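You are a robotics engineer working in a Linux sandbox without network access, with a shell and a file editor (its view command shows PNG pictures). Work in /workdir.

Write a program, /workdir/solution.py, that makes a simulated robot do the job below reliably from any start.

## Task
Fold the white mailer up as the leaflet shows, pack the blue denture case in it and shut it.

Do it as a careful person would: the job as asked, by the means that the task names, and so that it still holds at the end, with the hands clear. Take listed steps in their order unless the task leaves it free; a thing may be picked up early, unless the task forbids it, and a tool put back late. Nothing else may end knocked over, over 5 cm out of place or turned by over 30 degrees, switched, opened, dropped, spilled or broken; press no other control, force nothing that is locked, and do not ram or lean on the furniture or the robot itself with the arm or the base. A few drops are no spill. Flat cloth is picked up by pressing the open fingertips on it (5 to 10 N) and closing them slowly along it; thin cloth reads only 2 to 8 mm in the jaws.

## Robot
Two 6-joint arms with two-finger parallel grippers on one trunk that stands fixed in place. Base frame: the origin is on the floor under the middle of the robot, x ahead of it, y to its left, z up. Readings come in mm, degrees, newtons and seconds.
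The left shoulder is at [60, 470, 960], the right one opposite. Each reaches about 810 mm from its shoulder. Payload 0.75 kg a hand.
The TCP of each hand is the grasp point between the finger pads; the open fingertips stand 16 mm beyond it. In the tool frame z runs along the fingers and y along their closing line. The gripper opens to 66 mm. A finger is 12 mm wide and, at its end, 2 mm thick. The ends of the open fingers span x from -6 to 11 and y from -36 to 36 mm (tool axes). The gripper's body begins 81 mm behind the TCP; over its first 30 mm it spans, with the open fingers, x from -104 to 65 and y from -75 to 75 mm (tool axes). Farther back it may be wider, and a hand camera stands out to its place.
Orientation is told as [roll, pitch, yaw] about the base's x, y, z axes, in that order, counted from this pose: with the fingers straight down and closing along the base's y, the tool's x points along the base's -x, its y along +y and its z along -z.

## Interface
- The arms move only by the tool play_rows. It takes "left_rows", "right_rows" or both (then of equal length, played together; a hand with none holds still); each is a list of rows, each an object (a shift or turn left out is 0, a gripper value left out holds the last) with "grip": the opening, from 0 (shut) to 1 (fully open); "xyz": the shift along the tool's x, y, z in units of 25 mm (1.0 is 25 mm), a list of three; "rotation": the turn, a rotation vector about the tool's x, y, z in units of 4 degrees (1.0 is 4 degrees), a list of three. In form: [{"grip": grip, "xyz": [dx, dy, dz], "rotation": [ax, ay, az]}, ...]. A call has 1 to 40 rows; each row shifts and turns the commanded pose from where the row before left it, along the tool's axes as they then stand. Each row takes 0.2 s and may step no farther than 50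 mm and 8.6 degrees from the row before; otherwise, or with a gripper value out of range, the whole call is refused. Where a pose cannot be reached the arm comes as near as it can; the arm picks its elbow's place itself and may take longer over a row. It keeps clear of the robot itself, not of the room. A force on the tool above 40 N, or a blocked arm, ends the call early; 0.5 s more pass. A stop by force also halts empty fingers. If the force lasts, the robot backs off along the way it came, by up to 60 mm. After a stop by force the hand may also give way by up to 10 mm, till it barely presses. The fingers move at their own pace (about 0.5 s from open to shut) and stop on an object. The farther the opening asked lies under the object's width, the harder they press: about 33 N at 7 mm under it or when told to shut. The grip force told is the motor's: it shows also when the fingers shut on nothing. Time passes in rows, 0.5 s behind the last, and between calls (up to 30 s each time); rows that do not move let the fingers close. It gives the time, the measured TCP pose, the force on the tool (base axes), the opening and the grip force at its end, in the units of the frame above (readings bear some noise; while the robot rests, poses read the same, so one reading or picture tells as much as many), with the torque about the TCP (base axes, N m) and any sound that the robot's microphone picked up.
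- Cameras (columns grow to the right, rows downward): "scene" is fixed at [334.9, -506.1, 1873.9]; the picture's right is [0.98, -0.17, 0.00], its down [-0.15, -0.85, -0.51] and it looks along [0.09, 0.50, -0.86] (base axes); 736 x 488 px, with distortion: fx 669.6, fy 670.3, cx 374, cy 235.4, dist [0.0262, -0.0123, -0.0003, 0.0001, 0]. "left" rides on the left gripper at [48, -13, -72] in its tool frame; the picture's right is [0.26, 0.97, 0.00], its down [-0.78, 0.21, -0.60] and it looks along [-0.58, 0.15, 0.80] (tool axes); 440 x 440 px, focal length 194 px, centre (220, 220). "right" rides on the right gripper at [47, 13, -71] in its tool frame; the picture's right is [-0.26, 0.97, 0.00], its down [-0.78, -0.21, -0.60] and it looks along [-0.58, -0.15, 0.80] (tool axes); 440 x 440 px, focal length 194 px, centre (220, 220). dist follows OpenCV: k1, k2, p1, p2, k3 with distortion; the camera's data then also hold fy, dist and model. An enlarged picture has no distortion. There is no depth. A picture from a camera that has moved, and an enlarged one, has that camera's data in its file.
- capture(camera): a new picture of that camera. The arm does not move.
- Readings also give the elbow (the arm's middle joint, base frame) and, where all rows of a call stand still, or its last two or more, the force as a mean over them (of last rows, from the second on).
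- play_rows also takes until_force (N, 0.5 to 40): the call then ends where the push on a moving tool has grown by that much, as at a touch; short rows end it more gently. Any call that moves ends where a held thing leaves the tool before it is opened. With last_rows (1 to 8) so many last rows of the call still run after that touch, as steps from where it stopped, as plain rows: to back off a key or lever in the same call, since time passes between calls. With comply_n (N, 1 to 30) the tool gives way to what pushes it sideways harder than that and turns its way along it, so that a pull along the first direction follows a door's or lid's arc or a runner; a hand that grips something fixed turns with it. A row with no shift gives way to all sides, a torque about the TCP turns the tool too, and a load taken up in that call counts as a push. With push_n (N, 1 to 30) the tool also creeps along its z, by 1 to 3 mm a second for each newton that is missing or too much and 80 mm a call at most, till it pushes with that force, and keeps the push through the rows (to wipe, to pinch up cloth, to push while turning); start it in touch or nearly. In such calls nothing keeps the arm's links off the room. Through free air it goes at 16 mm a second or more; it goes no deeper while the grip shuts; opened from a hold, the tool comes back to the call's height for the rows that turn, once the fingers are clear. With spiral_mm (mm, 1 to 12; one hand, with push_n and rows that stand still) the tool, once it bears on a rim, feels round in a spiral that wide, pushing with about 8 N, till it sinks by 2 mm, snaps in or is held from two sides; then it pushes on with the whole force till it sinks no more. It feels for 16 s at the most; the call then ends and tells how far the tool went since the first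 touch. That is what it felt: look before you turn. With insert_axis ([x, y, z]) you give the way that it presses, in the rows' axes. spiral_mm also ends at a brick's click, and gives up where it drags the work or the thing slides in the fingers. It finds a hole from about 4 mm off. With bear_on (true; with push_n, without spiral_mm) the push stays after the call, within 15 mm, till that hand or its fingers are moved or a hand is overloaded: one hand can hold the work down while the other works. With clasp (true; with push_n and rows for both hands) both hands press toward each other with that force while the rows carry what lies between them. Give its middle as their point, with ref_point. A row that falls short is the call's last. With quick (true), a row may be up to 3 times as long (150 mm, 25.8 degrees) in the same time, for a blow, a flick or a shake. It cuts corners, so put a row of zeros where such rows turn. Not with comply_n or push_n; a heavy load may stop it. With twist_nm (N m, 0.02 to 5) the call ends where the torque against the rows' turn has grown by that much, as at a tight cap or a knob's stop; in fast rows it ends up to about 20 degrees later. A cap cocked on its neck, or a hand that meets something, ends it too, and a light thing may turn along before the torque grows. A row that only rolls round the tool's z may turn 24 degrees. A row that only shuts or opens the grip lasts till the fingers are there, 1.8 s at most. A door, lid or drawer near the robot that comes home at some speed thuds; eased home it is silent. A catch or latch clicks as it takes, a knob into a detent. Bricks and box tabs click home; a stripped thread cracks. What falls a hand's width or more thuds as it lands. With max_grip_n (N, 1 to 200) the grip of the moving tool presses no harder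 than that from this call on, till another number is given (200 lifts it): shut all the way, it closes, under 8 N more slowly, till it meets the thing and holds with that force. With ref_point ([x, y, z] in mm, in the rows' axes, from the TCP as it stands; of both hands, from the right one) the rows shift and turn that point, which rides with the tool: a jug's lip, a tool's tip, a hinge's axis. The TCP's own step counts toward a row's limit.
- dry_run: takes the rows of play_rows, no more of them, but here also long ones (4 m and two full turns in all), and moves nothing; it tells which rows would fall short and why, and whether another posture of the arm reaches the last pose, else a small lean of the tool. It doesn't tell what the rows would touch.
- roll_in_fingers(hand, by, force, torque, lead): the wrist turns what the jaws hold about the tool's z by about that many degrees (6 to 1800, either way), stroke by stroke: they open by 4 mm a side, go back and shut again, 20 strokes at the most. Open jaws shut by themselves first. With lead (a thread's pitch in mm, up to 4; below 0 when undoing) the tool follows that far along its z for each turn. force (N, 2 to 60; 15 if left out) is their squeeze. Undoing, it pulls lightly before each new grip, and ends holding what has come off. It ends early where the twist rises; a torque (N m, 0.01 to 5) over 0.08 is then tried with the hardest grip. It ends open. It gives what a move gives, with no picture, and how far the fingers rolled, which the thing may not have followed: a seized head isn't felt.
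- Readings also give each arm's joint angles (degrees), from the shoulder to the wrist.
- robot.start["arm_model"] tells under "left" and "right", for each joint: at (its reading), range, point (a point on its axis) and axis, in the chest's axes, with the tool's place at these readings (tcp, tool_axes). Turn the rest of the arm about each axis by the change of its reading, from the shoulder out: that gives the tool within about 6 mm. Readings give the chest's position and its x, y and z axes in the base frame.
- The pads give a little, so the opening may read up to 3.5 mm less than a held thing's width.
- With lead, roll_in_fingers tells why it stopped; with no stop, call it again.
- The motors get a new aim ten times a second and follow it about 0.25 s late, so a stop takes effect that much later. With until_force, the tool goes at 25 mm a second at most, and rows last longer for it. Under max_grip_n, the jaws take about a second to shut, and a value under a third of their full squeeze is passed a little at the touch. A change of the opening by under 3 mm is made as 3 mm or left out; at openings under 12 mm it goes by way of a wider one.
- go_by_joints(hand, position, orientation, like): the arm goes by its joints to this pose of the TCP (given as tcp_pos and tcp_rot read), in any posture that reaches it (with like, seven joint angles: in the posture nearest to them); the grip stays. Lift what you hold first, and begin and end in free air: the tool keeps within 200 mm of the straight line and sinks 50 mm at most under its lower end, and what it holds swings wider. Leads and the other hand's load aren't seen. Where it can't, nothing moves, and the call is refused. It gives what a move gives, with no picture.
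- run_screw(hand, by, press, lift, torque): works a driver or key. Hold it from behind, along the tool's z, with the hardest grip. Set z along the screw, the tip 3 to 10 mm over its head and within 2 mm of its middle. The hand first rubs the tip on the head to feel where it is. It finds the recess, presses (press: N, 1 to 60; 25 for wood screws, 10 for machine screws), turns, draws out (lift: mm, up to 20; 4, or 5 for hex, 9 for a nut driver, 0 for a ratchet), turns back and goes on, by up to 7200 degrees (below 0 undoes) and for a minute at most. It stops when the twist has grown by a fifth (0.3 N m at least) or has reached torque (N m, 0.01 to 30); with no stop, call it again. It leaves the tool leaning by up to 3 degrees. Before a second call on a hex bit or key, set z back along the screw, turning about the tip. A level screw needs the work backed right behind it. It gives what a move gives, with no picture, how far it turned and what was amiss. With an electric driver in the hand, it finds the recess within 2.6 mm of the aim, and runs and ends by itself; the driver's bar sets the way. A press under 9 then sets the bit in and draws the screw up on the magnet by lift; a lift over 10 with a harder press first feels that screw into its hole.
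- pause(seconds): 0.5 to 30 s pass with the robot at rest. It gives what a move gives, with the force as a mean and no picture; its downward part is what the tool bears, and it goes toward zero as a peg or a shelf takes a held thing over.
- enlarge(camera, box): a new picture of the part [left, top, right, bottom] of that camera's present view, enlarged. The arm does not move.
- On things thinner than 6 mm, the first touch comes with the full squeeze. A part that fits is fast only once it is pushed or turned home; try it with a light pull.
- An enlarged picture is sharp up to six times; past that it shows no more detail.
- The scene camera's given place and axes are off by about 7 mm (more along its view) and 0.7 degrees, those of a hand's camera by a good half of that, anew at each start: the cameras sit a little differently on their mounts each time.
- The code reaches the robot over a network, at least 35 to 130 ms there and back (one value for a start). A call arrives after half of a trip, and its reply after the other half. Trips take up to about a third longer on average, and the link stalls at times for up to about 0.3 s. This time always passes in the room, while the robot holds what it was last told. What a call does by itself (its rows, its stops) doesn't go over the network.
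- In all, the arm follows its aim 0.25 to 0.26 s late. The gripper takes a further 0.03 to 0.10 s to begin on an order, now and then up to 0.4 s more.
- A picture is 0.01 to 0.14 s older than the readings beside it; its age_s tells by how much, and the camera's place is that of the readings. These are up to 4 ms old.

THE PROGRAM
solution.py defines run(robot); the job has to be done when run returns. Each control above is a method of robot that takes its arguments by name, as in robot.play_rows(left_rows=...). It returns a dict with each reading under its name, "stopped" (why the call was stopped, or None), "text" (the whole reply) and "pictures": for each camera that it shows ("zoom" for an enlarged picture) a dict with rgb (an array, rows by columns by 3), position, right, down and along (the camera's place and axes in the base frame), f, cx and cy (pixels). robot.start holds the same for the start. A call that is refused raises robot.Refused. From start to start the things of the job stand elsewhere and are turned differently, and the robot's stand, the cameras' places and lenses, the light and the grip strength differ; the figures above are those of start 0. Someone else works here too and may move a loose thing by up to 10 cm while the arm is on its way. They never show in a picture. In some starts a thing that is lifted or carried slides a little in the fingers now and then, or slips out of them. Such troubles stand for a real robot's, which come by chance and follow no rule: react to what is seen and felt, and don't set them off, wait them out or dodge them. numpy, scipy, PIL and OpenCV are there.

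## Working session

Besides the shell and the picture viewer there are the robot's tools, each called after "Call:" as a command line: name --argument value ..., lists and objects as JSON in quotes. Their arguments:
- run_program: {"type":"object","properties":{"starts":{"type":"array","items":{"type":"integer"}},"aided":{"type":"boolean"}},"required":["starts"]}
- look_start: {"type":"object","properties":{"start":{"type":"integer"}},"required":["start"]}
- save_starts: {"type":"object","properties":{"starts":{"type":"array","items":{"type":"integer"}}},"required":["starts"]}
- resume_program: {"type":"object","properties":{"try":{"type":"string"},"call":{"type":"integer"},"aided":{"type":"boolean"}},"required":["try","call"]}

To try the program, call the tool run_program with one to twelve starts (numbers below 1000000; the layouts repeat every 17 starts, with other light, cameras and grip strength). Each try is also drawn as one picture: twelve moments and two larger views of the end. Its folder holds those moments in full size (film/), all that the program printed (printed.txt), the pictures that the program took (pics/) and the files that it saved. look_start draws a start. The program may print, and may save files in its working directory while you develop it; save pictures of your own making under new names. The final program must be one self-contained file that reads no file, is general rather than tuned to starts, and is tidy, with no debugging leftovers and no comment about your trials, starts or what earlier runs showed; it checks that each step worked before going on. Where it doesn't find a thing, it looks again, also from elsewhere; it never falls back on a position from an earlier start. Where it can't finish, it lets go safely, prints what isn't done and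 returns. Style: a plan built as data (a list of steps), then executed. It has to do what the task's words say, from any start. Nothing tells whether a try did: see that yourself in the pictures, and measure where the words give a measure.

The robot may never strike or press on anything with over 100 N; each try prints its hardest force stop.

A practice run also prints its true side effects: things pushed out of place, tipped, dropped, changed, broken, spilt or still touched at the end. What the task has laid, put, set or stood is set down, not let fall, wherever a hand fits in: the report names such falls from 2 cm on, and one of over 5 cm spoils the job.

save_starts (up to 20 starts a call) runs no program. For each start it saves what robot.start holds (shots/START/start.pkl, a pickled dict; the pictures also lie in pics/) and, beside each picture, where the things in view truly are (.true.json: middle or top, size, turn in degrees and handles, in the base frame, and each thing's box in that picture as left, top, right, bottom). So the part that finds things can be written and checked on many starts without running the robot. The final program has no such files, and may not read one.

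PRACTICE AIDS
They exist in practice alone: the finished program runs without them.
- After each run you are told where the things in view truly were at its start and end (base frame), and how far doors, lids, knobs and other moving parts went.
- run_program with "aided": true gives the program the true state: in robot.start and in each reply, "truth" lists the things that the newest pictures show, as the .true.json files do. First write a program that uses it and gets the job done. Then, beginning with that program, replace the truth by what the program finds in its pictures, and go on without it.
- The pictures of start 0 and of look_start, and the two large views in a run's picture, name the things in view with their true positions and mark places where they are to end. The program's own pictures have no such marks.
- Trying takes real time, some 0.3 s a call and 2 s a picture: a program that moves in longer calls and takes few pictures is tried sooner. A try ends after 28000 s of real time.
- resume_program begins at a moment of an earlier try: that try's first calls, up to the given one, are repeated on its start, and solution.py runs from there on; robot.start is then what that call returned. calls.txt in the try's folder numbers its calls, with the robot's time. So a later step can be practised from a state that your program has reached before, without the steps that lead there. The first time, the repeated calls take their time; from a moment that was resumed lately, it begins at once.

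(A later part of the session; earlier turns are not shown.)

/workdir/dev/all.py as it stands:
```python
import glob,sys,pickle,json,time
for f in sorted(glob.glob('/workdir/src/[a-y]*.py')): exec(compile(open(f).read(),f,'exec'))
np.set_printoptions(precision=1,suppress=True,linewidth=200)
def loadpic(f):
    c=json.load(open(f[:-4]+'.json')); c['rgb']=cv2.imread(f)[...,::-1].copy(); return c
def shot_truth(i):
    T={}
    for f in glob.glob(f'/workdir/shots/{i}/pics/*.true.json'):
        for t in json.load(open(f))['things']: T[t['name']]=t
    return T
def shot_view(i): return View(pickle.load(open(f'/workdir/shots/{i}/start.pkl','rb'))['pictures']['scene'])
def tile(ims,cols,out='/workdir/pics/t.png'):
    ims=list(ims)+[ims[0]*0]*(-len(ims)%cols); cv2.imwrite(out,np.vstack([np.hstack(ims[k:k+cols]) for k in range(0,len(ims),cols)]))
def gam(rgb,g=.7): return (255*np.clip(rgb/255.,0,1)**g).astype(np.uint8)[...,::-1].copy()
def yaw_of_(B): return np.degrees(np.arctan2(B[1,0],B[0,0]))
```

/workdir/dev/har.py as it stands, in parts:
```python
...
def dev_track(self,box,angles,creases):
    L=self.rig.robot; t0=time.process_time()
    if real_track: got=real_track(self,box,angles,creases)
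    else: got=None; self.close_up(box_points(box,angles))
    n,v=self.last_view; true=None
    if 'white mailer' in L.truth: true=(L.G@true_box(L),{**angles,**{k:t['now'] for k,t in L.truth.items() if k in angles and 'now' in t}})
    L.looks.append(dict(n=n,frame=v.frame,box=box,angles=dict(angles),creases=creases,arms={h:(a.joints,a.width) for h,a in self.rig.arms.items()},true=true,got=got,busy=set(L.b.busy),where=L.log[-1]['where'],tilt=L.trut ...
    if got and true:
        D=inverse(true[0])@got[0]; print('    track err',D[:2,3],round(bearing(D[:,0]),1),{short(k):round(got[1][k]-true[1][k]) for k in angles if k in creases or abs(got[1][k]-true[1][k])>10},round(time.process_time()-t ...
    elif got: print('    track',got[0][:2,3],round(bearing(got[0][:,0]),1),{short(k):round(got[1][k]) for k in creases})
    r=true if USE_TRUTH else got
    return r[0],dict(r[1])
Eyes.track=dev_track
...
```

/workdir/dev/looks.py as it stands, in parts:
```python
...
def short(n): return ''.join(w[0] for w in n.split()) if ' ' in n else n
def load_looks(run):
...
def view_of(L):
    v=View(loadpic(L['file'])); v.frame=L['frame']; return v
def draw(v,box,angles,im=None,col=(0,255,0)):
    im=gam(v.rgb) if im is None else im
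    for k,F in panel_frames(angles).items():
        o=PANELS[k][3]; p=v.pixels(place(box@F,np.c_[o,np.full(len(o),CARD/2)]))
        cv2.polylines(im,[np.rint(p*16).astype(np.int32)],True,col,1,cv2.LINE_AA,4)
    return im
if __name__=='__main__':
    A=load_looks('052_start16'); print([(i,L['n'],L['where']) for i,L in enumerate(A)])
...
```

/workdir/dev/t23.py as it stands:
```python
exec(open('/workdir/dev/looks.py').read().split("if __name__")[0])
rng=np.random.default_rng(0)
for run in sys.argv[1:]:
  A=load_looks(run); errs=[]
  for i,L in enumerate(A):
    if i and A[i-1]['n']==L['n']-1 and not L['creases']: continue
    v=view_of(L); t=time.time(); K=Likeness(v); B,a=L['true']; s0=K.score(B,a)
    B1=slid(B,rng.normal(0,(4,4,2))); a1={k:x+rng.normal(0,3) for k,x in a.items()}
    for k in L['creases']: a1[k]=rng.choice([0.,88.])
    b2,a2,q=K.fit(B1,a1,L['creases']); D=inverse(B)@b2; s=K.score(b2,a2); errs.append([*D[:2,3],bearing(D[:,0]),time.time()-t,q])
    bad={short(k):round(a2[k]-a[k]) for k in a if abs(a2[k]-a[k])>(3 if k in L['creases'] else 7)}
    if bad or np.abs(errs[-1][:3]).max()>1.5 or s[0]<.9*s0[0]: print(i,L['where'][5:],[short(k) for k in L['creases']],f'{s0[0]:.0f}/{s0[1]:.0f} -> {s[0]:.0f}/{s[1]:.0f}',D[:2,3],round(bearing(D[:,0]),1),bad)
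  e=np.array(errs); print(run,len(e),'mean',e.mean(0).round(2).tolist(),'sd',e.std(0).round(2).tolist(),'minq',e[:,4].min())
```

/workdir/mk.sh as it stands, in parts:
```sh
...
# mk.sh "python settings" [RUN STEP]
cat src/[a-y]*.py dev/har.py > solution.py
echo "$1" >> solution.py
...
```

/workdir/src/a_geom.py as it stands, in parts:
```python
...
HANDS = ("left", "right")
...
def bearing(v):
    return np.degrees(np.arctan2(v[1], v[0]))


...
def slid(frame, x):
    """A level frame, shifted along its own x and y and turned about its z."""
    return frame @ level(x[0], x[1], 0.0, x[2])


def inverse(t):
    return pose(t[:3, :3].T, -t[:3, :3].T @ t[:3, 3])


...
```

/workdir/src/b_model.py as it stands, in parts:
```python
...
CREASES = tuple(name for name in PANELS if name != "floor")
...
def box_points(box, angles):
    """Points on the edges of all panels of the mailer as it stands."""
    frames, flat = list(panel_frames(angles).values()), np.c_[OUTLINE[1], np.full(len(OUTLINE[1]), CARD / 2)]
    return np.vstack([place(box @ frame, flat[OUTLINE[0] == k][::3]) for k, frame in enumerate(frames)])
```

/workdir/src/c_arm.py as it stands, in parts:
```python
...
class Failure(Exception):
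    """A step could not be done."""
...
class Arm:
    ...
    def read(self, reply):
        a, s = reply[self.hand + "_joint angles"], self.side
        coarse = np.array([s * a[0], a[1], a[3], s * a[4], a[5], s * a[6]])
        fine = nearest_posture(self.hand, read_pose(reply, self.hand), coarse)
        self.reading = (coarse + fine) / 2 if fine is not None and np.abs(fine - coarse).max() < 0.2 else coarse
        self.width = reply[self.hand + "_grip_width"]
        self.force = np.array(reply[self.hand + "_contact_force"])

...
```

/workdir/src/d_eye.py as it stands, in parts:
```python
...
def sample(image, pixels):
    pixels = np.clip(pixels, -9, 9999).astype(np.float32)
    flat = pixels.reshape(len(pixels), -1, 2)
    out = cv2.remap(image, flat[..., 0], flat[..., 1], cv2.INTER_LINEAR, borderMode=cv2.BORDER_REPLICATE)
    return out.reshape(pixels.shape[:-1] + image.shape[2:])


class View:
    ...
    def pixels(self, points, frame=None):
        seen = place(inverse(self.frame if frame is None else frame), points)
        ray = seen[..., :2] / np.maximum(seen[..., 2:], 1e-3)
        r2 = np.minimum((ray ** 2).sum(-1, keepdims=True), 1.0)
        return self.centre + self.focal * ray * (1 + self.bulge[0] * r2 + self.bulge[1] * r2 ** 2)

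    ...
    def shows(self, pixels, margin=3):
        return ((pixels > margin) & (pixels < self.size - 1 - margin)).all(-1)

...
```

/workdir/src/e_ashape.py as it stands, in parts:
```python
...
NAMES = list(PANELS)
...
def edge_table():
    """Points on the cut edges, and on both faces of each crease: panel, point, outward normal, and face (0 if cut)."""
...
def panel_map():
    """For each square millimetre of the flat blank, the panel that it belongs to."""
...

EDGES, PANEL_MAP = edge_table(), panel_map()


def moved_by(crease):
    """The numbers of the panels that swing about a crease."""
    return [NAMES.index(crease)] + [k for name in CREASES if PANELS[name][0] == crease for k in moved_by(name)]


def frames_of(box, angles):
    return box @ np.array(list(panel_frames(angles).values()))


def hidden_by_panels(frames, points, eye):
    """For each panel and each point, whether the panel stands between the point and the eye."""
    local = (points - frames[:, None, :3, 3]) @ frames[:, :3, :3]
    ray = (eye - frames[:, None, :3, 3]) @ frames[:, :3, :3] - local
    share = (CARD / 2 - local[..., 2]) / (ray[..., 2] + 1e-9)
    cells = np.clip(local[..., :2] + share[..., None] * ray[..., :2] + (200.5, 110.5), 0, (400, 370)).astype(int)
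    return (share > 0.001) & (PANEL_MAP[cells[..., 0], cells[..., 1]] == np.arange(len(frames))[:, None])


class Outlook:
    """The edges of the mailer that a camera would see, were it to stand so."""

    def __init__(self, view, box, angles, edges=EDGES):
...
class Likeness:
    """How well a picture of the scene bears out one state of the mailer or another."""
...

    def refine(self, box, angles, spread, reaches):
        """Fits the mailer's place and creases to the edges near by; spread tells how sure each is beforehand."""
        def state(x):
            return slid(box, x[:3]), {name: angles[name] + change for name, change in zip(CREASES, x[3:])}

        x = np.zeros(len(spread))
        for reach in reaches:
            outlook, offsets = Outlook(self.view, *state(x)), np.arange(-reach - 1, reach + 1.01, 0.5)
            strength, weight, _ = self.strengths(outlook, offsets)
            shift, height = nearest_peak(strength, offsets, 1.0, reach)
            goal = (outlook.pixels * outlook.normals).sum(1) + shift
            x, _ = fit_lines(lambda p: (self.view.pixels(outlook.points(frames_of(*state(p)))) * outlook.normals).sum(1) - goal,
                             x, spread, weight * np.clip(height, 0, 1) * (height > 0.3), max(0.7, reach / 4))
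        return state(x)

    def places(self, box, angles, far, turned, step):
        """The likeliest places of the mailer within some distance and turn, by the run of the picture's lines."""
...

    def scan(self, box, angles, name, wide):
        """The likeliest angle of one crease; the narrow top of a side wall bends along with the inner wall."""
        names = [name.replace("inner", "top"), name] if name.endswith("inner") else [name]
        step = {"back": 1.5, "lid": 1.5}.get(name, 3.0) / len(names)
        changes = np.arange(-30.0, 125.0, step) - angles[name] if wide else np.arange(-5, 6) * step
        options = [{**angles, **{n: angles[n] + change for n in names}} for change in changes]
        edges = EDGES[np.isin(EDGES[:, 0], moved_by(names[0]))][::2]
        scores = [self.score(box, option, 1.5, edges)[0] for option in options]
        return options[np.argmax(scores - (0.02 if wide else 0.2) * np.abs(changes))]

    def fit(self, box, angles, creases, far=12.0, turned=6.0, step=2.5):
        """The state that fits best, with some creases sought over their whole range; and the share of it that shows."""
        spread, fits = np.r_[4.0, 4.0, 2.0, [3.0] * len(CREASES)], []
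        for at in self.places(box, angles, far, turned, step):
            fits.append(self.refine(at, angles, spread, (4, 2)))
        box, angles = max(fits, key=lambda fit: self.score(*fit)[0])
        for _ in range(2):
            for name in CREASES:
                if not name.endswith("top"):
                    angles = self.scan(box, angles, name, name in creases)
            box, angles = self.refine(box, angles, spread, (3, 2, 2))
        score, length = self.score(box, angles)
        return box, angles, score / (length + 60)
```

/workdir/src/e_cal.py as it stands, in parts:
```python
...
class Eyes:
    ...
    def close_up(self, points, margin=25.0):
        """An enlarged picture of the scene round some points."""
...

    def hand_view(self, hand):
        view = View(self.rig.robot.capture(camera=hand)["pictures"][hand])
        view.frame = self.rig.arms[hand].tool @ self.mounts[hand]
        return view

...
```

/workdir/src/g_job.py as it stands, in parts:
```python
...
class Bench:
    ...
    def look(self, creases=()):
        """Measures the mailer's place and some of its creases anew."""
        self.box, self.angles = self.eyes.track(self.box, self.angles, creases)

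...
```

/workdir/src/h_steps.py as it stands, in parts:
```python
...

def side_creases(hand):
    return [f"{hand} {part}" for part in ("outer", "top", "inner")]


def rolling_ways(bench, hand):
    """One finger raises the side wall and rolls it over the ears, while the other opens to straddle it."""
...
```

```bash
cd /workdir && export OMP_NUM_THREADS=1 && python3 dev/looks.py
```

```text
[(0, 60, 'look<case_is_clear'), (1, 77, 'look<case_is_clear'), (2, 80, 'look<overhangs'), (3, 82, 'look<confirm'), (4, 104, 'look<overhangs'), (5, 106, 'look<confirm'), (6, 121, 'look<overhangs'), (7, 157, 'look<check'), (8, 159, 'look<confirm'), (9, 183, 'look<check'), (10, 184, 'look<check'), (11, 186, 'look<confirm'), (12, 192, 'look<raise_back'), (13, 219, 'look<check'), (14, 220, 'look<check'), (15, 222, 'look<confirm'), (16, 244, 'look<check'), (17, 245, 'look<is_at_work'), (18, 247, 'look<confirm'), (19, 254, 'look<carry_to_work'), (20, 259, 'look<is_at_work'), (21, 260, 'look<check'), (22, 262, 'look<confirm'), (23, 268, 'look<fold_ears'), (24, 288, 'look<fold_ears'), (25, 310, 'look<check'), (26, 311, 'look<check'), (27, 313, 'look<confirm'), (28, 321, 'look<fold_ears'), (29, 340, 'look<fold_ears'), (30, 364, 'look<check'), (31, 365, 'look<check'), (32, 367, 'look<confirm'), (33, 392, 'look<fold_side'), (34, 420, 'look<check'), (35, 421, 'look<check'), (36, 423, 'look<confirm'), (37, 439, 'look<fold_side'), (38, 468, 'look<check'), (39, 469, 'look<check'), (40, 471, 'look<confirm'), (41, 481, 'look<fold_tuck'), (42, 483, 'look<confirm'), (43, 491, 'look<fold_tuck'), (44, 512, 'look<check'), (45, 513, 'look<is_packed'), (46, 532, 'look<case_in_box'), (47, 536, 'look<is_packed'), (48, 556, 'look<case_in_box'), (49, 560, 'look<is_packed'), (50, 580, 'look<case_in_box'), (51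, 584, 'look<is_packed'), (52, 603, 'look<case_in_box'), (53, 607, 'look<is_packed'), (54, 621, 'look<pack_case'), (55, 630, 'look<case_in_box'), (56, 636, 'look<confirm'), (57, 653, 'look<case_in_box'), (58, 659, 'look<case_in_box'), (59, 665, 'look<case_in_box')]
[(0, 59, 'look<case_is_clear'), (1, 62, 'look<overhangs'), (2, 64, 'look<confirm'), (3, 82, 'look<overhangs'), (4, 116, 'look<check'), (5, 118, 'look<confirm'), (6, 142, 'look<check'), (7, 143, 'look<check'), (8, 145, 'look<confirm'), (9, 152, 'look<raise_back'), (10, 179, 'look<check'), (11, 180, 'look<check'), (12, 182, 'look<confirm'), (13, 205, 'look<check'), (14, 206, 'look<is_at_work'), (15, 208, 'look<confirm'), (16, 215, 'look<carry_to_work'), (17, 220, 'look<is_at_work'), (18, 221, 'look<check'), (19, 223, 'look<confirm'), (20, 231, 'look<fold_ears'), (21, 252, 'look<fold_ears'), (22, 276, 'look<check'), (23, 277, 'look<check'), (24, 279, 'look<confirm'), (25, 287, 'look<fold_ears'), (26, 308, 'look<fold_ears'), (27, 332, 'look<check'), (28, 333, 'look<check'), (29, 335, 'look<confirm'), (30, 359, 'look<fold_side'), (31, 389, 'look<check'), (32, 391, 'look<confirm'), (33, 415, 'look<fold_side'), (34, 447, 'look<check'), (35, 449, 'look<confirm'), (36, 474, 'look<fold_side'), (37, 506, 'look<check')]
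```

View /workdir/pics/t.png

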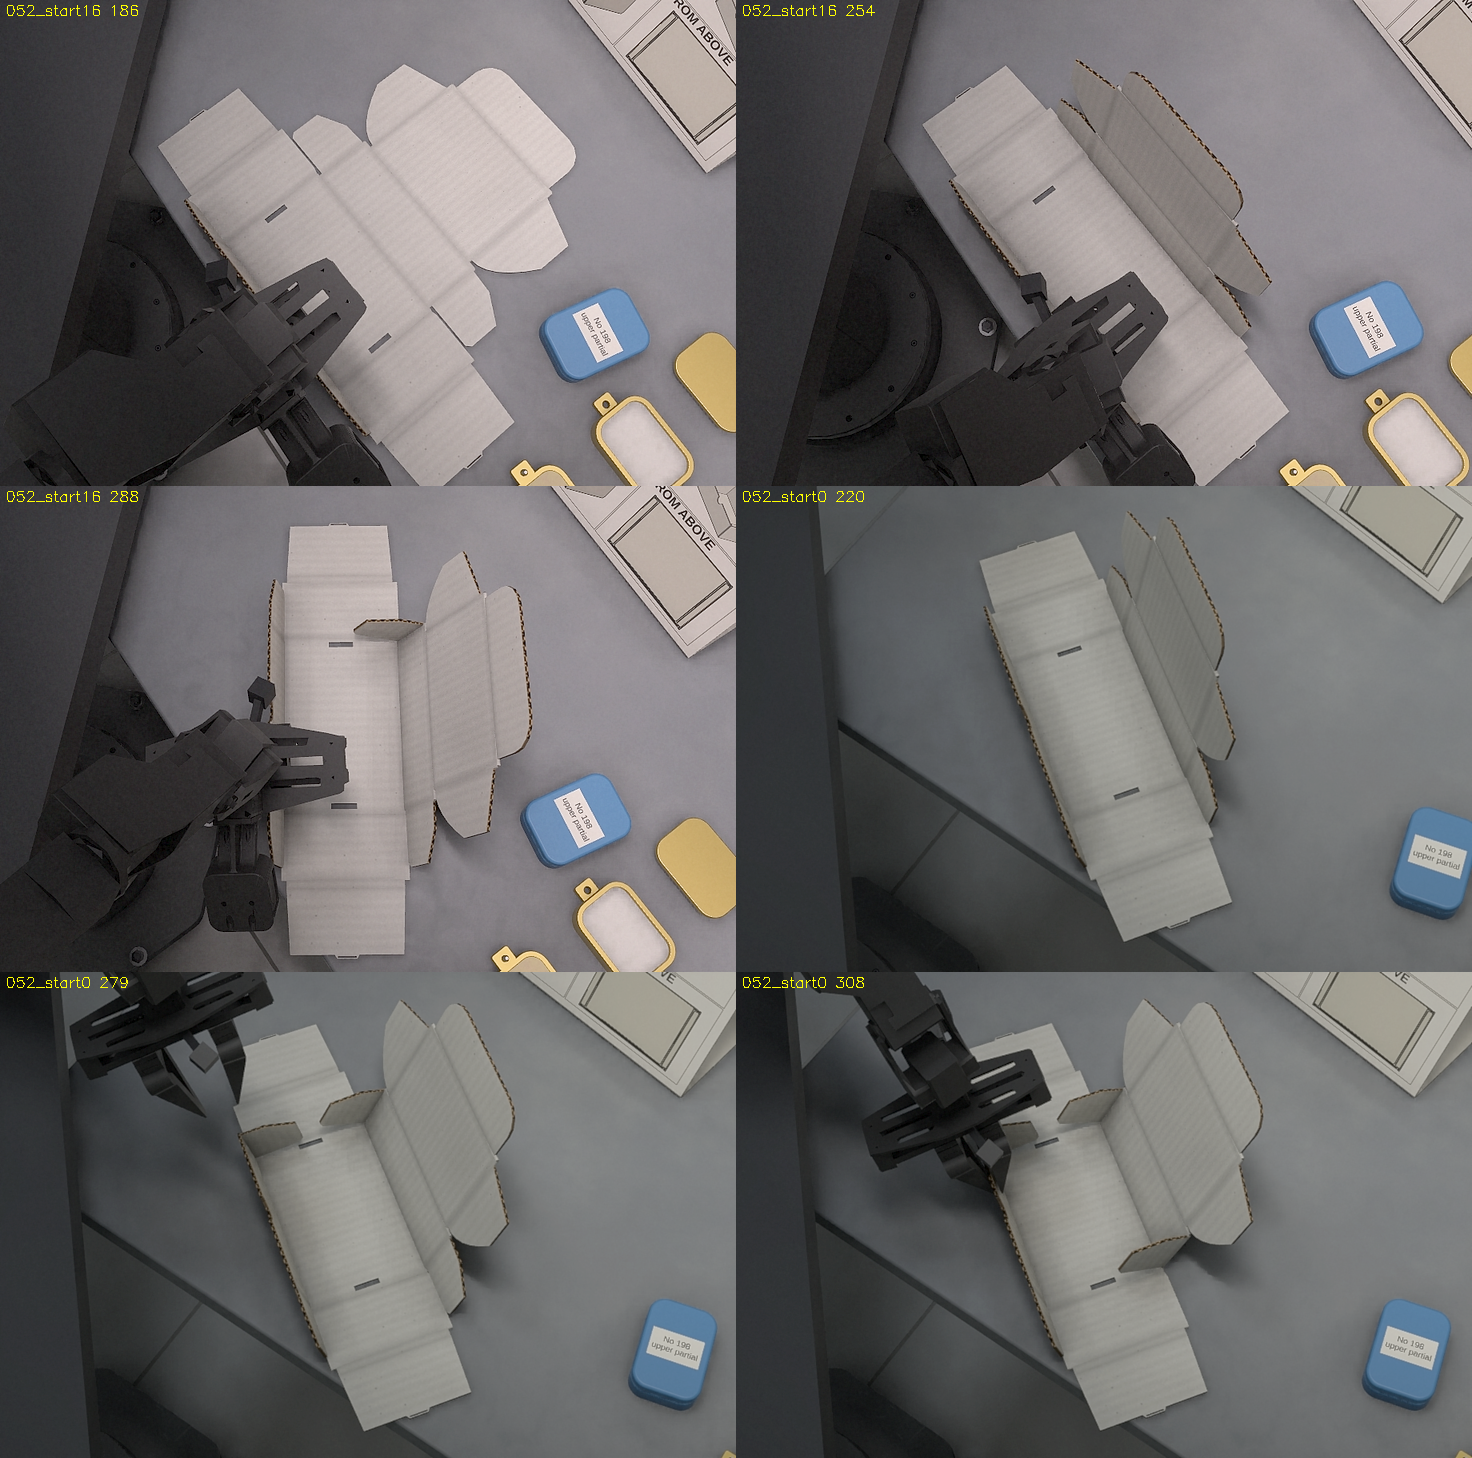

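```bash
cd /workdir && export OMP_NUM_THREADS=1 && python3 - <<'P'
import re
s=open('src/e_ashape.py').read()
a=s.index('    def scan(self'); 
s=s[:a]+'''    def scan(self, box, angles, name, wide):
        """The likeliest angle of one crease, or the likeliest curl of a whole side wall."""
        step = {"back": 1.5, "lid": 1.5}.get(name, 3.0)
        changes = np.arange(-30.0, 125.0, step) - angles[name] if wide else np.arange(-5, 6) * step
        options = [{name: angles[name] + change} for change in changes]
        if wide and name.endswith("outer"):
            creases = [NAMES[k] for k in moved_by(name)]
            options = [dict(zip(creases, curl)) for curl in SIDE_CURLS + [[angles[crease] for crease in creases]]]
        edges = EDGES[np.isin(EDGES[:, 0], moved_by(name))][::2]
        return {**angles, **max(options, key=lambda option: self.score(box, {**angles, **option}, 1.5, edges)[0]
                                - (0.02 if wide else 0.2) * abs(option[name] - angles[name]))}

    def fit(self, box, angles, creases, far=12.0, turned=6.0, step=2.5):
        """The state that fits best, with some creases sought over their whole range; and the share of it that shows."""
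        fits = []
        for at in self.places(box, angles, far, turned, step):
            fit = self.refine(at, angles, (4, 2))
            for _ in range(2):
                at, bent = fit
                for name in CREASES:
                    if name in creases and not name.endswith(("top", "inner")) or name in ("front", "back", "lid"):
                        bent = self.scan(at, bent, name, name in creases)
                fit = self.refine(at, bent, (3, 2, 2))
            fits.append((*self.score(*fit), *fit))
        score, length, box, angles = max(fits, key=lambda fit: fit[0])
        return box, angles, score / (length + 60)
'''
s=s.replace('''    def refine(self, box, angles, spread, reaches):
        """Fits the mailer's place and creases to the edges near by; spread tells how sure each is beforehand."""
''','''    def refine(self, box, angles, reaches):
        """Fits the mailer's place and creases to the edges near by."""
''').replace('''        x = np.zeros(len(spread))
        for reach in reaches:
            outlook, offsets''','''        angles, held = with_locks(angles)
        spread = np.r_[4.0, 4.0, 2.0, [0.3 if name in held else 3.0 for name in CREASES]]
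        x = np.zeros(len(spread))
        for reach in reaches:
            outlook, offsets''')
s=s.replace('''EDGES, PANEL_MAP = edge_table(), panel_map()
''','''EDGES, PANEL_MAP = edge_table(), panel_map()
LOCKED = (89.5, 94.0, 85.0)
SIDE_CURLS = [LOCKED] + [(outer, *curl) for outer in range(0, 90, 6)
                         for curl in ((3, 3), (20, 8), (45, 10), (45, 35), (45, 62), (60, 72))]


def side_creases(hand):
    return [f"{hand} {part}" for part in ("outer", "top", "inner")]


def is_locked(angles, hand):
    outer, top, inner = (angles[name] for name in side_creases(hand))
    return outer > 80 and top + inner > 160


def with_locks(angles):
    """A rolled side wall fixes its own creases, those of its ears and of the walls that they hang on."""
    held = {}
    for hand in HANDS:
        if is_locked(angles, hand):
            held.update(zip(side_creases(hand), LOCKED))
            held.update({f"{hand} front ear": 90.0, f"{hand} back ear": 90.0})
    return {**angles, **held}, held
''')
open('src/e_ashape.py','w').write(s)
s=open('src/h_steps.py').read()
s=s.replace('''def side_creases(hand):
    return [f"{hand} {part}" for part in ("outer", "top", "inner")]


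''','')
open('src/h_steps.py','w').write(s)
s=open('src/d_eye.py').read()
s=s.replace('''    flat = pixels.reshape(len(pixels), -1, 2)
    out = cv2.remap(image, flat[..., 0], flat[..., 1], cv2.INTER_LINEAR, borderMode=cv2.BORDER_REPLICATE)
''','''    if not pixels.size:
        return np.zeros(pixels.shape[:-1] + image.shape[2:])
    flat = pixels.reshape(len(pixels), -1, 2)
    out = cv2.remap(image, flat[..., 0], flat[..., 1], cv2.INTER_LINEAR, borderMode=cv2.BORDER_REPLICATE)
''')
open('src/d_eye.py','w').write(s)
P
(python3 dev/t23.py 052_start16 > /tmp/a.txt &) ; python3 dev/t23.py 052_start0; sleep 45; cat /tmp/a.txt
```

```text
11 check ['back'] 289/501 -> 291/509 [ 0.1 -0.2] -0.1 {'lt': 8}
12 confirm [] 257/454 -> 239/474 [-2.2 -0.9] -0.7 {'rfe': 7}
14 is_at_work ['front', 'back'] 371/716 -> 345/703 [-0.2 -0.7] 0.2 {'ri': -8}
15 confirm [] 313/631 -> 311/627 [-0.  -0.8] 0.1 {'rt': -9}
20 fold_ears ['front', 'back'] 300/569 -> 266/562 [-0.1 -0.9] 0.2 {}
21 fold_ears ['front', 'back'] 331/609 -> 286/600 [-0.4 -0.6] 0.2 {'lo': -10}
24 confirm [] 412/762 -> 390/790 [-0.2 -0.8] 0.5 {'lw': -11}
30 fold_side [] 359/699 -> 304/663 [ 0.4 -0.7] 0.3 {}
31 check ['lo', 'lt', 'li'] 429/840 -> 431/851 [-0.3 -1.2] 1.1 {'lt': 5}
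34 check ['lo', 'lt', 'li'] 453/846 -> 448/849 [-0.1 -0.9] -0.1 {'lo': 6, 'lt': 5, 'li': -10}
35 confirm [] 386/725 -> 339/723 [-0.3 -0.6] -0.1 {}
37 check ['lo', 'lt', 'li'] 464/854 -> 431/836 [-0.2 -1.3] 0.3 {'lo': 22, 'lt': 12, 'li': -32}
052_start0 38 mean [-0.05, -0.49, 0.26, 1.1, 0.49] sd [0.45, 0.35, 0.33, 0.44, 0.04] minq 0.42071214320763833
4 overhangs [] 267/554 -> 362/604 [0.5 1. ] 0.6 {'front': 7}
11 confirm [] 317/575 -> 328/591 [ 0.1 -0.2] 0.5 {'lt': 9}
12 raise_back [] 296/509 -> 265/502 [-0.2  0. ] -0.0 {'lt': -9}
14 check ['back'] 375/751 -> 387/757 [-0.1 -0.6] 0.2 {'rfe': -8}
15 confirm [] 373/747 -> 400/748 [-0.1 -0.5] 0.2 {'ri': -10}
21 check ['lbe', 'lfe'] 344/704 -> 401/707 [-0.  -0.1] 0.6 {'li': -8}
24 fold_ears ['front', 'back'] 358/677 -> 356/677 [ 0.2 -0.8] 0.3 {'ri': -10}
34 check ['lo', 'lt', 'li'] 342/657 -> 361/660 [-0.5 -1. ] 0.2 {'lt': 13, 'li': -13}
35 check ['ro', 'rt', 'ri'] 343/657 -> 250/684 [5.4 0.2] -0.6 {'lt': 13, 'li': -13, 'ro': 12}
36 confirm [] 345/657 -> 351/662 [-0.3 -2.7] 0.8 {'lt': 13, 'li': -13}
37 fold_side [] 278/579 -> 217/579 [-3.3 -0.5] 0.8 {'lt': 13, 'li': -13}
38 check ['ro', 'rt', 'ri'] 221/546 -> 255/541 [-0.4  1.4] 1.7 {'lt': 13, 'li': -13}
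39 check ['tuck'] 223/546 -> 236/552 [-0.5 -0.7] 0.6 {'tuck': 9, 'lt': 13, 'li': -13, 'rw': 7}
40 confirm [] 202/490 -> 269/520 [-0.5 -0.7] 0.7 {'lt': 13, 'li': -13}
41 fold_tuck [] 236/547 -> 251/545 [-0.5 -0.6] 0.6 {'lt': 13, 'li': -13}
42 confirm [] 236/547 -> 264/570 [-0.5 -1.9] 0.6 {'lt': 13, 'li': -13}
43 fold_tuck ['back', 'lid', 'tuck'] 208/538 -> 265/540 [-1.3 -0.7] 0.5 {'tuck': 3}
44 check ['tuck'] 276/570 -> 279/569 [-0.  -0.1] 0.2 {'tuck': 6}
45 is_packed ['back', 'lid', 'tuck'] 276/570 -> 121/648 [ -1.6 -11.1] -1.4 {'front': 14, 'back': -65, 'lid': 85, 'tuck': -20}
47 is_packed ['back', 'lid', 'tuck'] 275/570 -> 274/586 [ 0.  -0.1] 0.2 {'back': 8, 'lid': -14, 'tuck': 10}
48 case_in_box [] 278/570 -> 249/612 [-0.  -1.9] 0.1 {'tuck': 7}
49 is_packed ['back', 'lid', 'tuck'] 278/570 -> 251/552 [-0.  6.] -0.1 {'front': -8, 'back': 8, 'lid': -8}
50 case_in_box [] 264/552 -> 240/549 [-0.6  2.8] 0.3 {}
51 is_packed ['back', 'lid', 'tuck'] 259/552 -> 251/584 [-0.6 -3.4] 0.3 {'back': 8, 'lid': -16, 'tuck': 16}
53 is_packed ['back', 'lid', 'tuck'] 238/540 -> 151/547 [-0.   0.1] 0.5 {'back': -29, 'lid': 58, 'tuck': -66}
54 pack_case [] 257/534 -> 247/563 [ 0.1 -6. ] 0.0 {'front': 7}
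56 confirm [] 260/538 -> 246/539 [0.1 3.1] 0.1 {}
58 case_in_box [] 264/545 -> 273/576 [ 0.2 -4.7] 0.4 {}
59 case_in_box [] 264/545 -> 142/586 [-2.2 -3.7] 1.0 {'tuck': -7}
052_start16 60 mean [-0.21, -0.58, 0.28, 1.16, 0.46] sd [0.96, 2.13, 0.4, 0.62, 0.08] minq 0.1711171710911594
```

```bash
cd /workdir && export OMP_NUM_THREADS=1 && cat > dev/t24.py <<'P'
exec(open('/workdir/dev/looks.py').read().split("if __name__")[0])
A=load_looks('052_start16'); ims=[]
for i in (34,38,44,49,54,59):
    L=A[i]; print(i,{short(k):round(v) for k,v in L['true'][1].items()},L['tilt'])
    v=view_of(L); im=gam(v.rgb)
    if i in(38,49): draw(v,*L['true'],im)
    cv2.putText(im,f"{i}",(5,15),0,.5,(0,255,255)); ims.append(im)
tile(ims,2)
P
python3 dev/t24.py
```

```text
34 {'front': 88, 'back': 88, 'lid': 1, 'tuck': 0, 'lo': 90, 'lt': 81, 'li': 98, 'lfe': 89, 'lbe': 89, 'lw': 4, 'ro': 1, 'rt': 1, 'ri': 1, 'rfe': 91, 'rbe': 88, 'rw': 0} 0
38 {'front': 89, 'back': 89, 'lid': 0, 'tuck': 0, 'lo': 90, 'lt': 81, 'li': 98, 'lfe': 89, 'lbe': 89, 'lw': 4, 'ro': 90, 'rt': 95, 'ri': 84, 'rfe': 89, 'rbe': 89, 'rw': 0} 0
44 {'front': 90, 'back': 89, 'lid': -10, 'tuck': 66, 'lo': 90, 'lt': 95, 'li': 84, 'lfe': 89, 'lbe': 89, 'lw': 4, 'ro': 90, 'rt': 95, 'ri': 85, 'rfe': 89, 'rbe': 89, 'rw': 0} 0
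49 {'front': 90, 'back': 89, 'lid': -10, 'tuck': 66, 'lo': 90, 'lt': 95, 'li': 84, 'lfe': 89, 'lbe': 89, 'lw': 4, 'ro': 90, 'rt': 95, 'ri': 85, 'rfe': 89, 'rbe': 89, 'rw': 0} 0
54 {'front': 90, 'back': 90, 'lid': -9, 'tuck': 66, 'lo': 90, 'lt': 95, 'li': 84, 'lfe': 89, 'lbe': 89, 'lw': 4, 'ro': 90, 'rt': 95, 'ri': 85, 'rfe': 89, 'rbe': 89, 'rw': -1} 0
59 {'front': 90, 'back': 90, 'lid': -9, 'tuck': 66, 'lo': 90, 'lt': 94, 'li': 85, 'lfe': 89, 'lbe': 89, 'lw': 4, 'ro': 90, 'rt': 94, 'ri': 85, 'rfe': 89, 'rbe': 89, 'rw': -1} 0
```

View /workdir/pics/t.png

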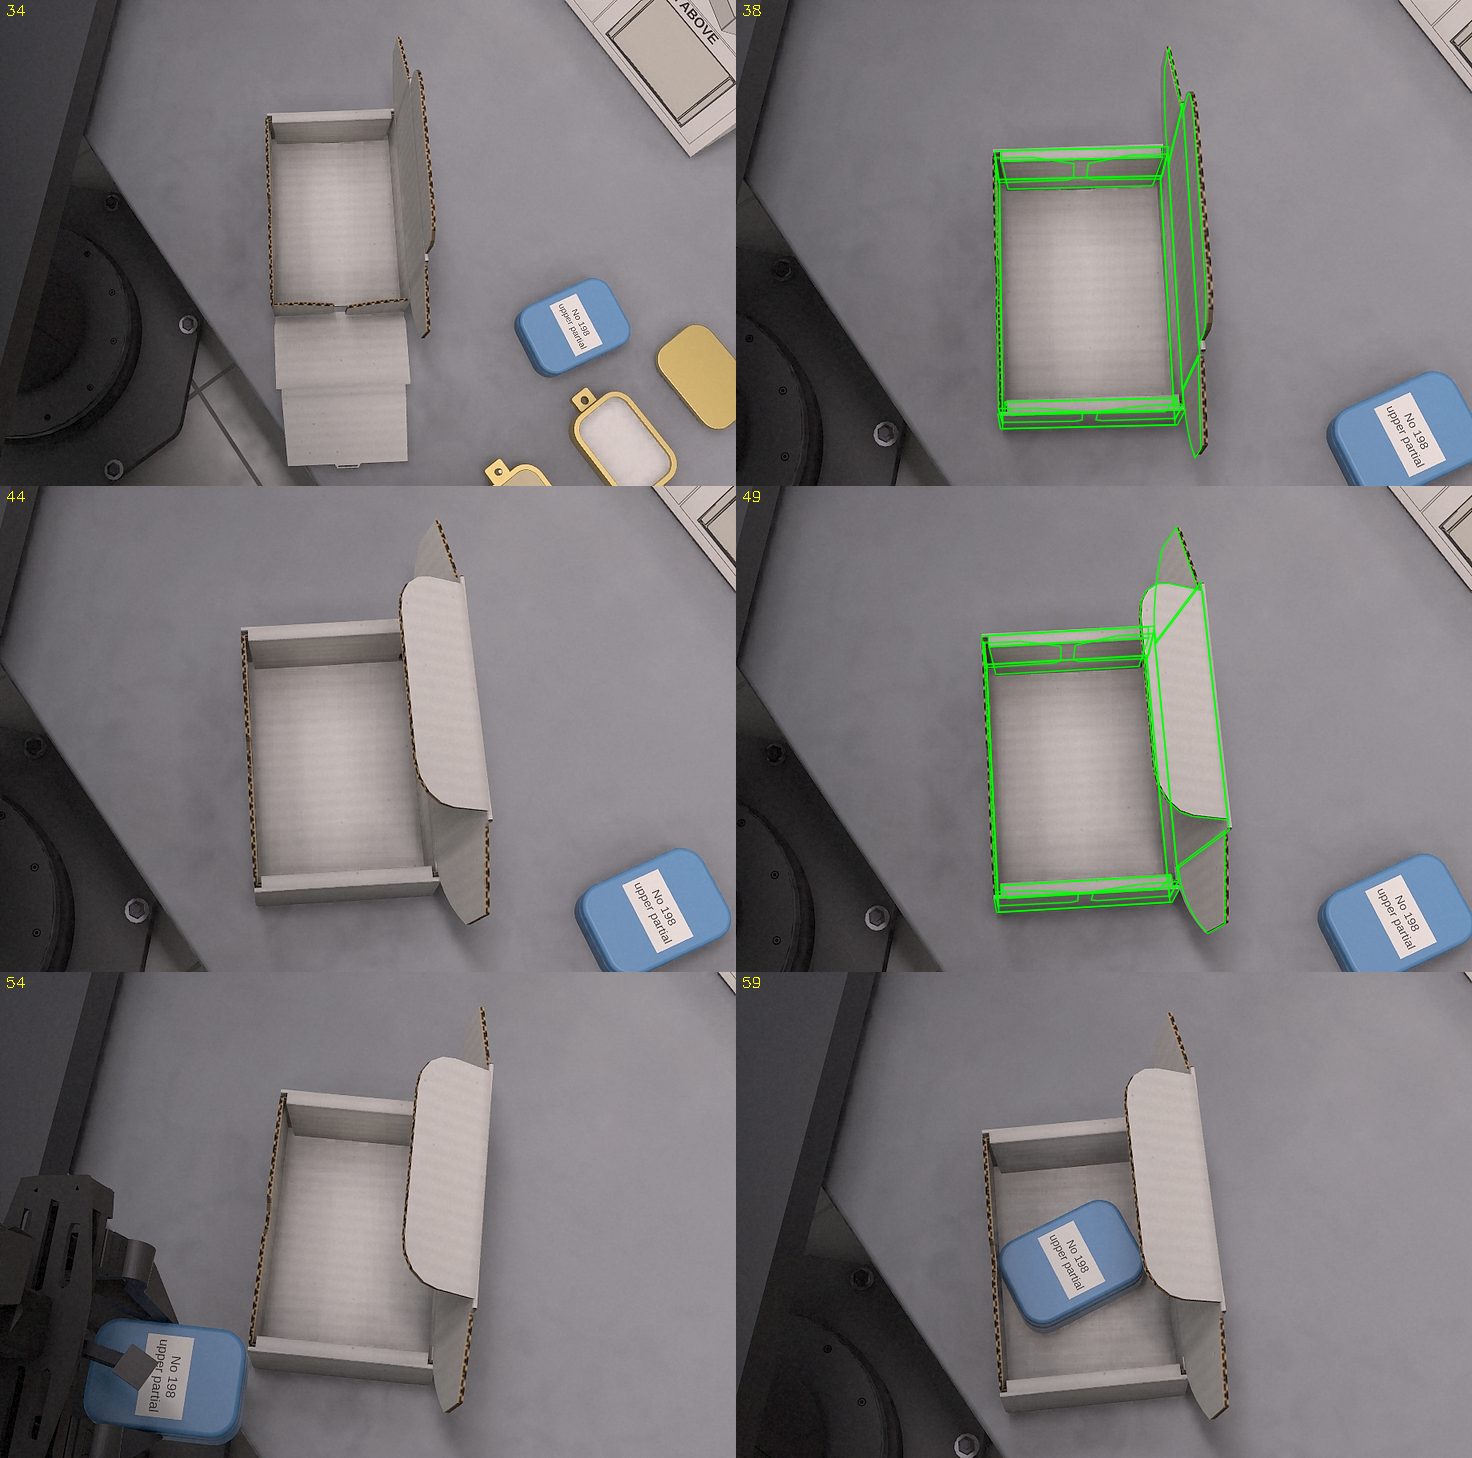

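```bash
cd /workdir && export OMP_NUM_THREADS=1 && python3 - <<'P'
s=open('src/e_ashape.py').read()
s=s.replace('''held.update({f"{hand} front ear": 90.0, f"{hand} back ear": 90.0})''','''held.update(dict.fromkeys(("front", "back", f"{hand} front ear", f"{hand} back ear"), 89.2))''')
s=s.replace('''                for name in CREASES:
                    if name in creases and not name.endswith(("top", "inner")) or name in ("front", "back", "lid"):
                        bent = self.scan(at, bent, name, name in creases)
''','''                for name in CREASES:
                    if name in creases or name in ("front", "back", "lid") and name not in with_locks(bent)[1]:
                        bent = self.scan(at, bent, name, name in creases)
''')
open('src/e_ashape.py','w').write(s)
s=open('dev/t23.py').read()
s=s.replace("    v=view_of(L);","    L['creases']=[k for k in L['creases'] if not k.endswith(('top','inner')) and not(k in('back','lid') and L['true'][1]['left outer']>80)]\n    v=view_of(L);")
s=s.replace("if abs(a2[k]-a[k])>(3 if k in L['creases'] else 7)}","if abs(a2[k]-a[k])>(3 if k in L['creases'] or k in('front','back','lid') else 15)}").replace(" or s[0]<.9*s0[0]","")
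open('dev/t23.py','w').write(s)
P
(python3 dev/t23.py 052_start16 > /tmp/a.txt &) ; python3 dev/t23.py 051_start16 052_start0; sleep 5; cat /tmp/a.txt
```

```text
2 _up<dev_close<dev_track:1770 [] 339/567 -> 344/573 [ 0.1 -0.1] -0.0 {'front': 3}
3 _up<dev_close<dev_track:1978 [] 339/567 -> 337/565 [-0.1 -0.1] 0.0 {'front': -3}
5 _up<dev_close<dev_track:1978 [] 256/560 -> 361/601 [0.2 1.3] 0.7 {'front': 4}
6 _up<dev_close<dev_track:1770 [] 275/518 -> 352/587 [0.  1.4] -0.1 {'front': -4}
7 _up<dev_close<dev_track:1783 ['front'] 353/589 -> 353/589 [-0.  -0.1] 0.0 {'lid': -4}
8 _up<dev_close<dev_track:1978 [] 337/562 -> 334/560 [-0.  -0.3] 0.0 {'front': 6}
9 _up<dev_close<dev_track:1783 ['front'] 325/639 -> 360/639 [ 0.2 -0.7] 0.6 {'lid': 3}
18 _up<dev_close<dev_track:1978 [] 320/609 -> 293/615 [-0.3 -0.3] 0.2 {'back': -4, 'lid': 4}
051_start16 37 mean [0.01, -0.5, 0.38, 1.13, 0.5] sd [0.27, 0.65, 0.3, 0.44, 0.03] minq 0.43374714619652005
9 raise_back [] 281/493 -> 294/494 [-0.5 -0.2] 0.2 {'front': 4}
14 is_at_work ['front', 'back'] 371/716 -> 341/699 [-0.1 -0.6] 0.1 {'lid': -5}
29 confirm [] 368/713 -> 380/755 [ 0.1 -0.5] 0.6 {'back': -4, 'lid': 5}
31 check ['lo'] 429/840 -> 454/857 [-0.5 -0.5] 0.7 {'lid': -3}
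34 check ['lo'] 453/846 -> 436/850 [-0.1 -0.8] -0.1 {'lo': 6}
37 check ['lo'] 464/854 -> 432/857 [-0.2 -0.5] -0.2 {'lo': -14}
052_start0 38 mean [0.03, -0.51, 0.26, 1.06, 0.49] sd [0.38, 0.29, 0.28, 0.42, 0.04] minq 0.41356260978745185
2 overhangs [] 339/567 -> 344/573 [ 0.1 -0.1] -0.0 {'front': 3}
4 overhangs [] 267/554 -> 362/604 [0.5 1. ] 0.6 {'front': 7}
6 overhangs [] 303/534 -> 354/590 [0.5 1.1] 0.0 {'front': 4}
7 check ['front'] 354/590 -> 354/590 [-0.  -0.1] 0.0 {'lid': -4}
9 check ['front'] 348/641 -> 362/643 [ 0.  -0.3] 0.5 {'lid': 3}
18 confirm [] 322/617 -> 303/624 [-1.1 -0.3] -0.2 {'back': -3, 'lid': 4}
38 check ['ro'] 221/546 -> 247/581 [-0.5  1.5] 0.6 {'ro': -6, 'rt': -50, 'ri': -49}
40 confirm [] 202/490 -> 219/496 [-3.3 -0.7] 0.8 {}
43 fold_tuck ['tuck'] 208/538 -> 228/539 [-1.2 -1.8] 0.7 {}
45 is_packed ['tuck'] 276/570 -> 260/567 [0.  1.9] 0.1 {'tuck': 7}
46 case_in_box [] 274/570 -> 206/579 [-2.3 -0.3] 0.2 {}
47 is_packed ['tuck'] 275/570 -> 257/561 [0.  1.9] 0.1 {}
48 case_in_box [] 278/570 -> 234/560 [-0.   1.6] -0.2 {}
51 is_packed ['tuck'] 259/552 -> 166/551 [1.7 1.1] 0.1 {}
54 pack_case [] 257/534 -> 183/532 [0.1 1.7] 0.1 {}
56 confirm [] 260/538 -> 143/536 [4.9 1.4] 0.5 {}
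58 case_in_box [] 264/545 -> 219/544 [-1.9 -0.9] 0.2 {}
052_start16 60 mean [-0.21, -0.1, 0.27, 0.93, 0.46] sd [0.96, 0.81, 0.28, 0.44, 0.07] minq 0.23955785793999948
```

```bash
cd /workdir && export OMP_NUM_THREADS=1 && python3 - <<'P'
s=open('src/e_ashape.py').read()
a=s.index('    def fit(self'); 
s=s[:a]+'''    def polish(self, box, angles, creases=()):
        """Searches near by, one thing at a time, and some creases over their whole range; gives the score too."""
        for _ in range(2):
            for name in CREASES:
                if name in creases or name in ("front", "back", "lid") and name not in with_locks(angles)[1]:
                    angles = self.scan(box, angles, name, name in creases)
            for way in np.eye(3)[:2]:
                box = max((slid(box, far * way) for far in np.arange(-5.0, 5.1, 1.0)),
                          key=lambda at: self.score(at, angles, 1.0, EDGES[::2])[0])
            box, angles = self.refine(box, angles, (2, 2))
        return (*self.score(box, angles), box, angles)

    def fit(self, box, angles, creases, far=12.0, turned=6.0, step=2.5):
        """The state that fits best, and a measure of how much of it shows."""
        fits = [self.refine(at, angles, (4, 2)) for at in self.places(box, angles, far, turned, step)]
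        fits = sorted(fits, key=lambda fit: -self.score(*fit)[0])[:2]
        fits = [self.polish(*fit, wide) for fit in fits for wide in {(), tuple(creases)}]
        score, length, box, angles = max(fits, key=lambda fit: fit[0])
        return box, angles, score / (length + 60)
'''
open('src/e_ashape.py','w').write(s)
s=open('dev/t23.py').read()
s=s.replace("for k in L['creases']: a1[k]=rng.choice([0.,88.])","""for k in L['creases']:
        if a[k]<20 or k.endswith('outer'):
            a1[k]=a[k] if a[k]<20 and rng.random()<.5 else 88.
            if k.endswith('outer') and a1[k]>80: a1[k.replace('outer','top')]=a1[k.replace('outer','inner')]=90.
        else: a1[k]=rng.choice([0.,a[k]+5,a[k]-5])""").replace("(3 if k in L['creases'] or","(4 if k in L['creases'] or")
open('dev/t23.py','w').write(s)
P
(python3 dev/t23.py 052_start16 > /tmp/a.txt &) ; python3 dev/t23.py 051_start16 052_start0; sleep 5; cat /tmp/a.txt
```

```text
4 _up<dev_close<dev_track:1770 [] 250/554 -> 361/602 [0.4 1.3] 0.7 {'front': 6}
6 _up<dev_close<dev_track:1770 [] 275/518 -> 352/587 [0.  1.4] -0.1 {'front': -4}
8 _up<dev_close<dev_track:1978 [] 337/562 -> 335/560 [-0.  -0.3] 0.0 {'front': 6}
30 _up<dev_close<dev_track:1783 ['rbe', 'rfe'] 417/769 -> 397/767 [ 0.2 -1.1] 0.1 {'lid': -4}
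051_start16 37 mean [0.04, -0.49, 0.39, 1.02, 0.5] sd [0.26, 0.66, 0.3, 0.46, 0.03] minq 0.4520960625679654
6 check ['front'] 296/495 -> 297/500 [ 0.2 -0.1] 0.2 {'front': -8}
12 confirm [] 257/454 -> 258/461 [-0.  -0.5] -0.0 {'lid': -5}
37 check ['lo'] 464/854 -> 411/816 [ 0.  -0.8] 0.1 {'lid': -5}
052_start0 38 mean [-0.01, -0.49, 0.27, 0.97, 0.49] sd [0.28, 0.31, 0.27, 0.42, 0.03] minq 0.41949884398940757
4 overhangs [] 267/554 -> 362/603 [0.5 1. ] 0.6 {'front': 7}
6 overhangs [] 303/534 -> 353/589 [0.5 1.1] 0.0 {'front': 6}
31 check ['lo'] 431/794 -> 268/711 [-0.3 -0.4] 0.2 {'back': 26, 'lid': 7}
37 fold_side [] 278/579 -> 258/576 [-2.8 -0.4] 0.7 {}
45 is_packed ['tuck'] 276/570 -> 281/571 [ 0.  -0.1] 0.2 {'tuck': 6}
47 is_packed ['tuck'] 275/570 -> 252/562 [0.1 1.6] 0.5 {}
49 is_packed ['tuck'] 278/570 -> 253/560 [-0.   1.5] -0.2 {}
50 case_in_box [] 264/552 -> 215/551 [-2.4  0.4] -1.1 {}
52 case_in_box [] 239/540 -> 249/540 [-0.1  1.6] 0.5 {}
052_start16 60 mean [-0.26, -0.12, 0.29, 0.87, 0.47] sd [0.57, 0.7, 0.33, 0.39, 0.05] minq 0.34812068736175034
```

```bash
cd /workdir && export OMP_NUM_THREADS=1 && python3 - <<'P'
s=open('src/e_ashape.py').read()
s=s.replace('''            for name in CREASES:
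                if name in creases or name in ("front", "back", "lid") and name not in with_locks(angles)[1]:
                    angles = self.scan(box, angles, name, name in creases)
            for way in np.eye(3)[:2]:
''','''            for name in dict.fromkeys((*creases, "front", "back", "lid")):
                if name.endswith("outer") or name not in with_locks(angles)[1]:
                    angles = self.scan(box, angles, name, name in creases)
            for way in np.diag([1.0, 1.0, 0.4]):
''')
open('src/e_ashape.py','w').write(s)
s=open('src/e_cal.py').read()
s=s.replace('''    def hand_view(self, hand):''','''    def track(self, box, angles, creases):
        """The mailer's place and creases as the scene camera shows them; if it is not near by, it is sought farther off."""
        def near(at):
            return Likeness(self.close_up(box_points(at, angles), 45.0)).fit(at, angles, creases)

        fit = near(box)
        if fit[2] < 0.36:
            wide = Likeness(self.close_up(box_points(box, angles), 140.0))
            fit = max(fit, near(wide.fit(box, angles, creases, 125.0, 45.0, 5.0)[0]), key=lambda f: f[2])
        if fit[2] < 0.25:
            raise Failure("the mailer is not to be seen")
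        return fit

    def hand_view(self, hand):''')
open('src/e_cal.py','w').write(s)
s=open('src/g_job.py').read()
s=s.replace("self.box, self.angles = self.eyes.track(self.box, self.angles, creases)","self.box, self.angles, _ = self.eyes.track(self.box, self.angles, creases)")
open('src/g_job.py','w').write(s)
s=open('dev/har.py').read()
s=s.replace("return r[0],dict(r[1])","return r[0],dict(r[1]),1.").replace("round(time.process_time()-t0,1))\n    elif","f'q{got[2]:.2f}',round(time.process_time()-t0,1))\n    elif").replace("{short(k):round(got[1][k]) for k in creases})","{short(k):round(got[1][k]) for k in creases},f'q{got[2]:.2f}')")
open('dev/har.py','w').write(s)
s=open('dev/t23.py').read()
s=s.replace("    v=view_of(L);","    if L['creases'] and L['creases'][0].endswith('outer'): L['creases']+=['back']\n    v=view_of(L);")
open('dev/t23.py','w').write(s)
P
cat > dev/t25.py <<'P'
exec(open('/workdir/dev/looks.py').read().split("if __name__")[0])
rng=np.random.default_rng(1)
for run in sys.argv[1:]:
  A=load_looks(run)
  for i,L in list(enumerate(A))[::4]:
    v=view_of(L); t=time.time(); K=Likeness(v); B,a=L['true']
    d=rng.normal(0,1,2); d*=rng.uniform(15,100)/np.linalg.norm(d); B1=slid(B,(*d,rng.uniform(-25,25)*(rng.random()<.6)))
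    q0=K.fit(B1,a,())[2]; t=time.time(); b2,a2,q=K.fit(B1,a,(),125,45,5); D=inverse(B)@b2
    print(i,d,f'near q{q0:.2f} far q{q:.2f}',D[:2,3],round(bearing(D[:,0]),1),round(time.time()-t,1))
P
(python3 dev/t23.py 052_start16 052_start0 > /tmp/a.txt &) ; python3 dev/t25.py 052_start16 052_start0; sleep 25; cat /tmp/a.txt
```

```text
0 [10.6 25.1] near q-0.06 far q0.54 [-0.  -0.1] -0.0 0.9
4 [ 31.8 -38.3] near q-0.11 far q0.55 [0.5 1.1] 0.6 0.9
8 [ 2.2 43. ] near q-0.09 far q0.54 [-0.1 -0.2] 0.0 0.9
12 [49.2  3.3] near q-0.10 far q0.52 [-0.2  0.1] 0.0 1.0
16 [  1.7 -56.2] near q-0.07 far q0.50 [-1.  -0.2] -0.1 0.9
20 [-38.4  -3.6] near q0.18 far q0.52 [-0.  -0.1] 0.6 0.9
24 [-3.9 67.9] near q-0.15 far q0.52 [ 0.1 -0.6] 0.2 1.0
28 [41.8 42.9] near q-0.14 far q0.51 [ 0.1 -0.3] 0.3 1.0
32 [  5.8 -65.1] near q-0.11 far q0.52 [-0.5 -0.4] 0.2 1.1
36 [-56.7  55.1] near q-0.14 far q0.50 [-0.6 -0.5] -0.0 1.0
40 [29.4 10.6] near q0.08 far q0.46 [-0.5 -0.7] 0.7 0.9
44 [ 55.9 -68.2] near q-0.10 far q0.46 [ 0.  -0.2] 0.2 0.9
48 [-68.9  11.9] near q-0.03 far q0.44 [-0.  -0.1] -0.2 0.8
52 [ 27.3 -63.8] near q-0.13 far q0.43 [-0.1  0.5] 0.5 0.9
56 [18.5 89.1] near q-0.16 far q0.44 [ 0.1 -0.2] 0.1 0.9
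0 [25.3 89.6] near q-0.19 far q0.55 [ 0.2 -0.2] -0.0 0.9
4 [-40.   69.6] near q-0.17 far q0.55 [ 0.3 -0.3] -0.0 0.9
8 [23.  17.7] near q0.19 far q0.53 [ 0.3 -0.3] 0.2 0.9
12 [23.  42.9] near q-0.16 far q0.51 [-0.  -0.4] -0.1 0.9
16 [ 29.2 -62.3] near q-0.14 far q0.47 [-0.1 -0.5] 0.6 1.0
20 [ 40.4 -79. ] near q-0.15 far q0.49 [-0.1 -0.9] 0.2 0.9
24 [30.2  9.5] near q-0.16 far q0.51 [-0.2 -0.7] 0.4 0.9
28 [ -5.9 -36.4] near q-0.04 far q0.52 [ 0.2 -0.3] 0.7 0.9
32 [47.1 19.1] near q-0.07 far q0.48 [-0.3 -0.6] 0.7 0.9
36 [30.7 70.3] near q-0.15 far q0.49 [-0.4 -0.6] 0.5 1.0
```

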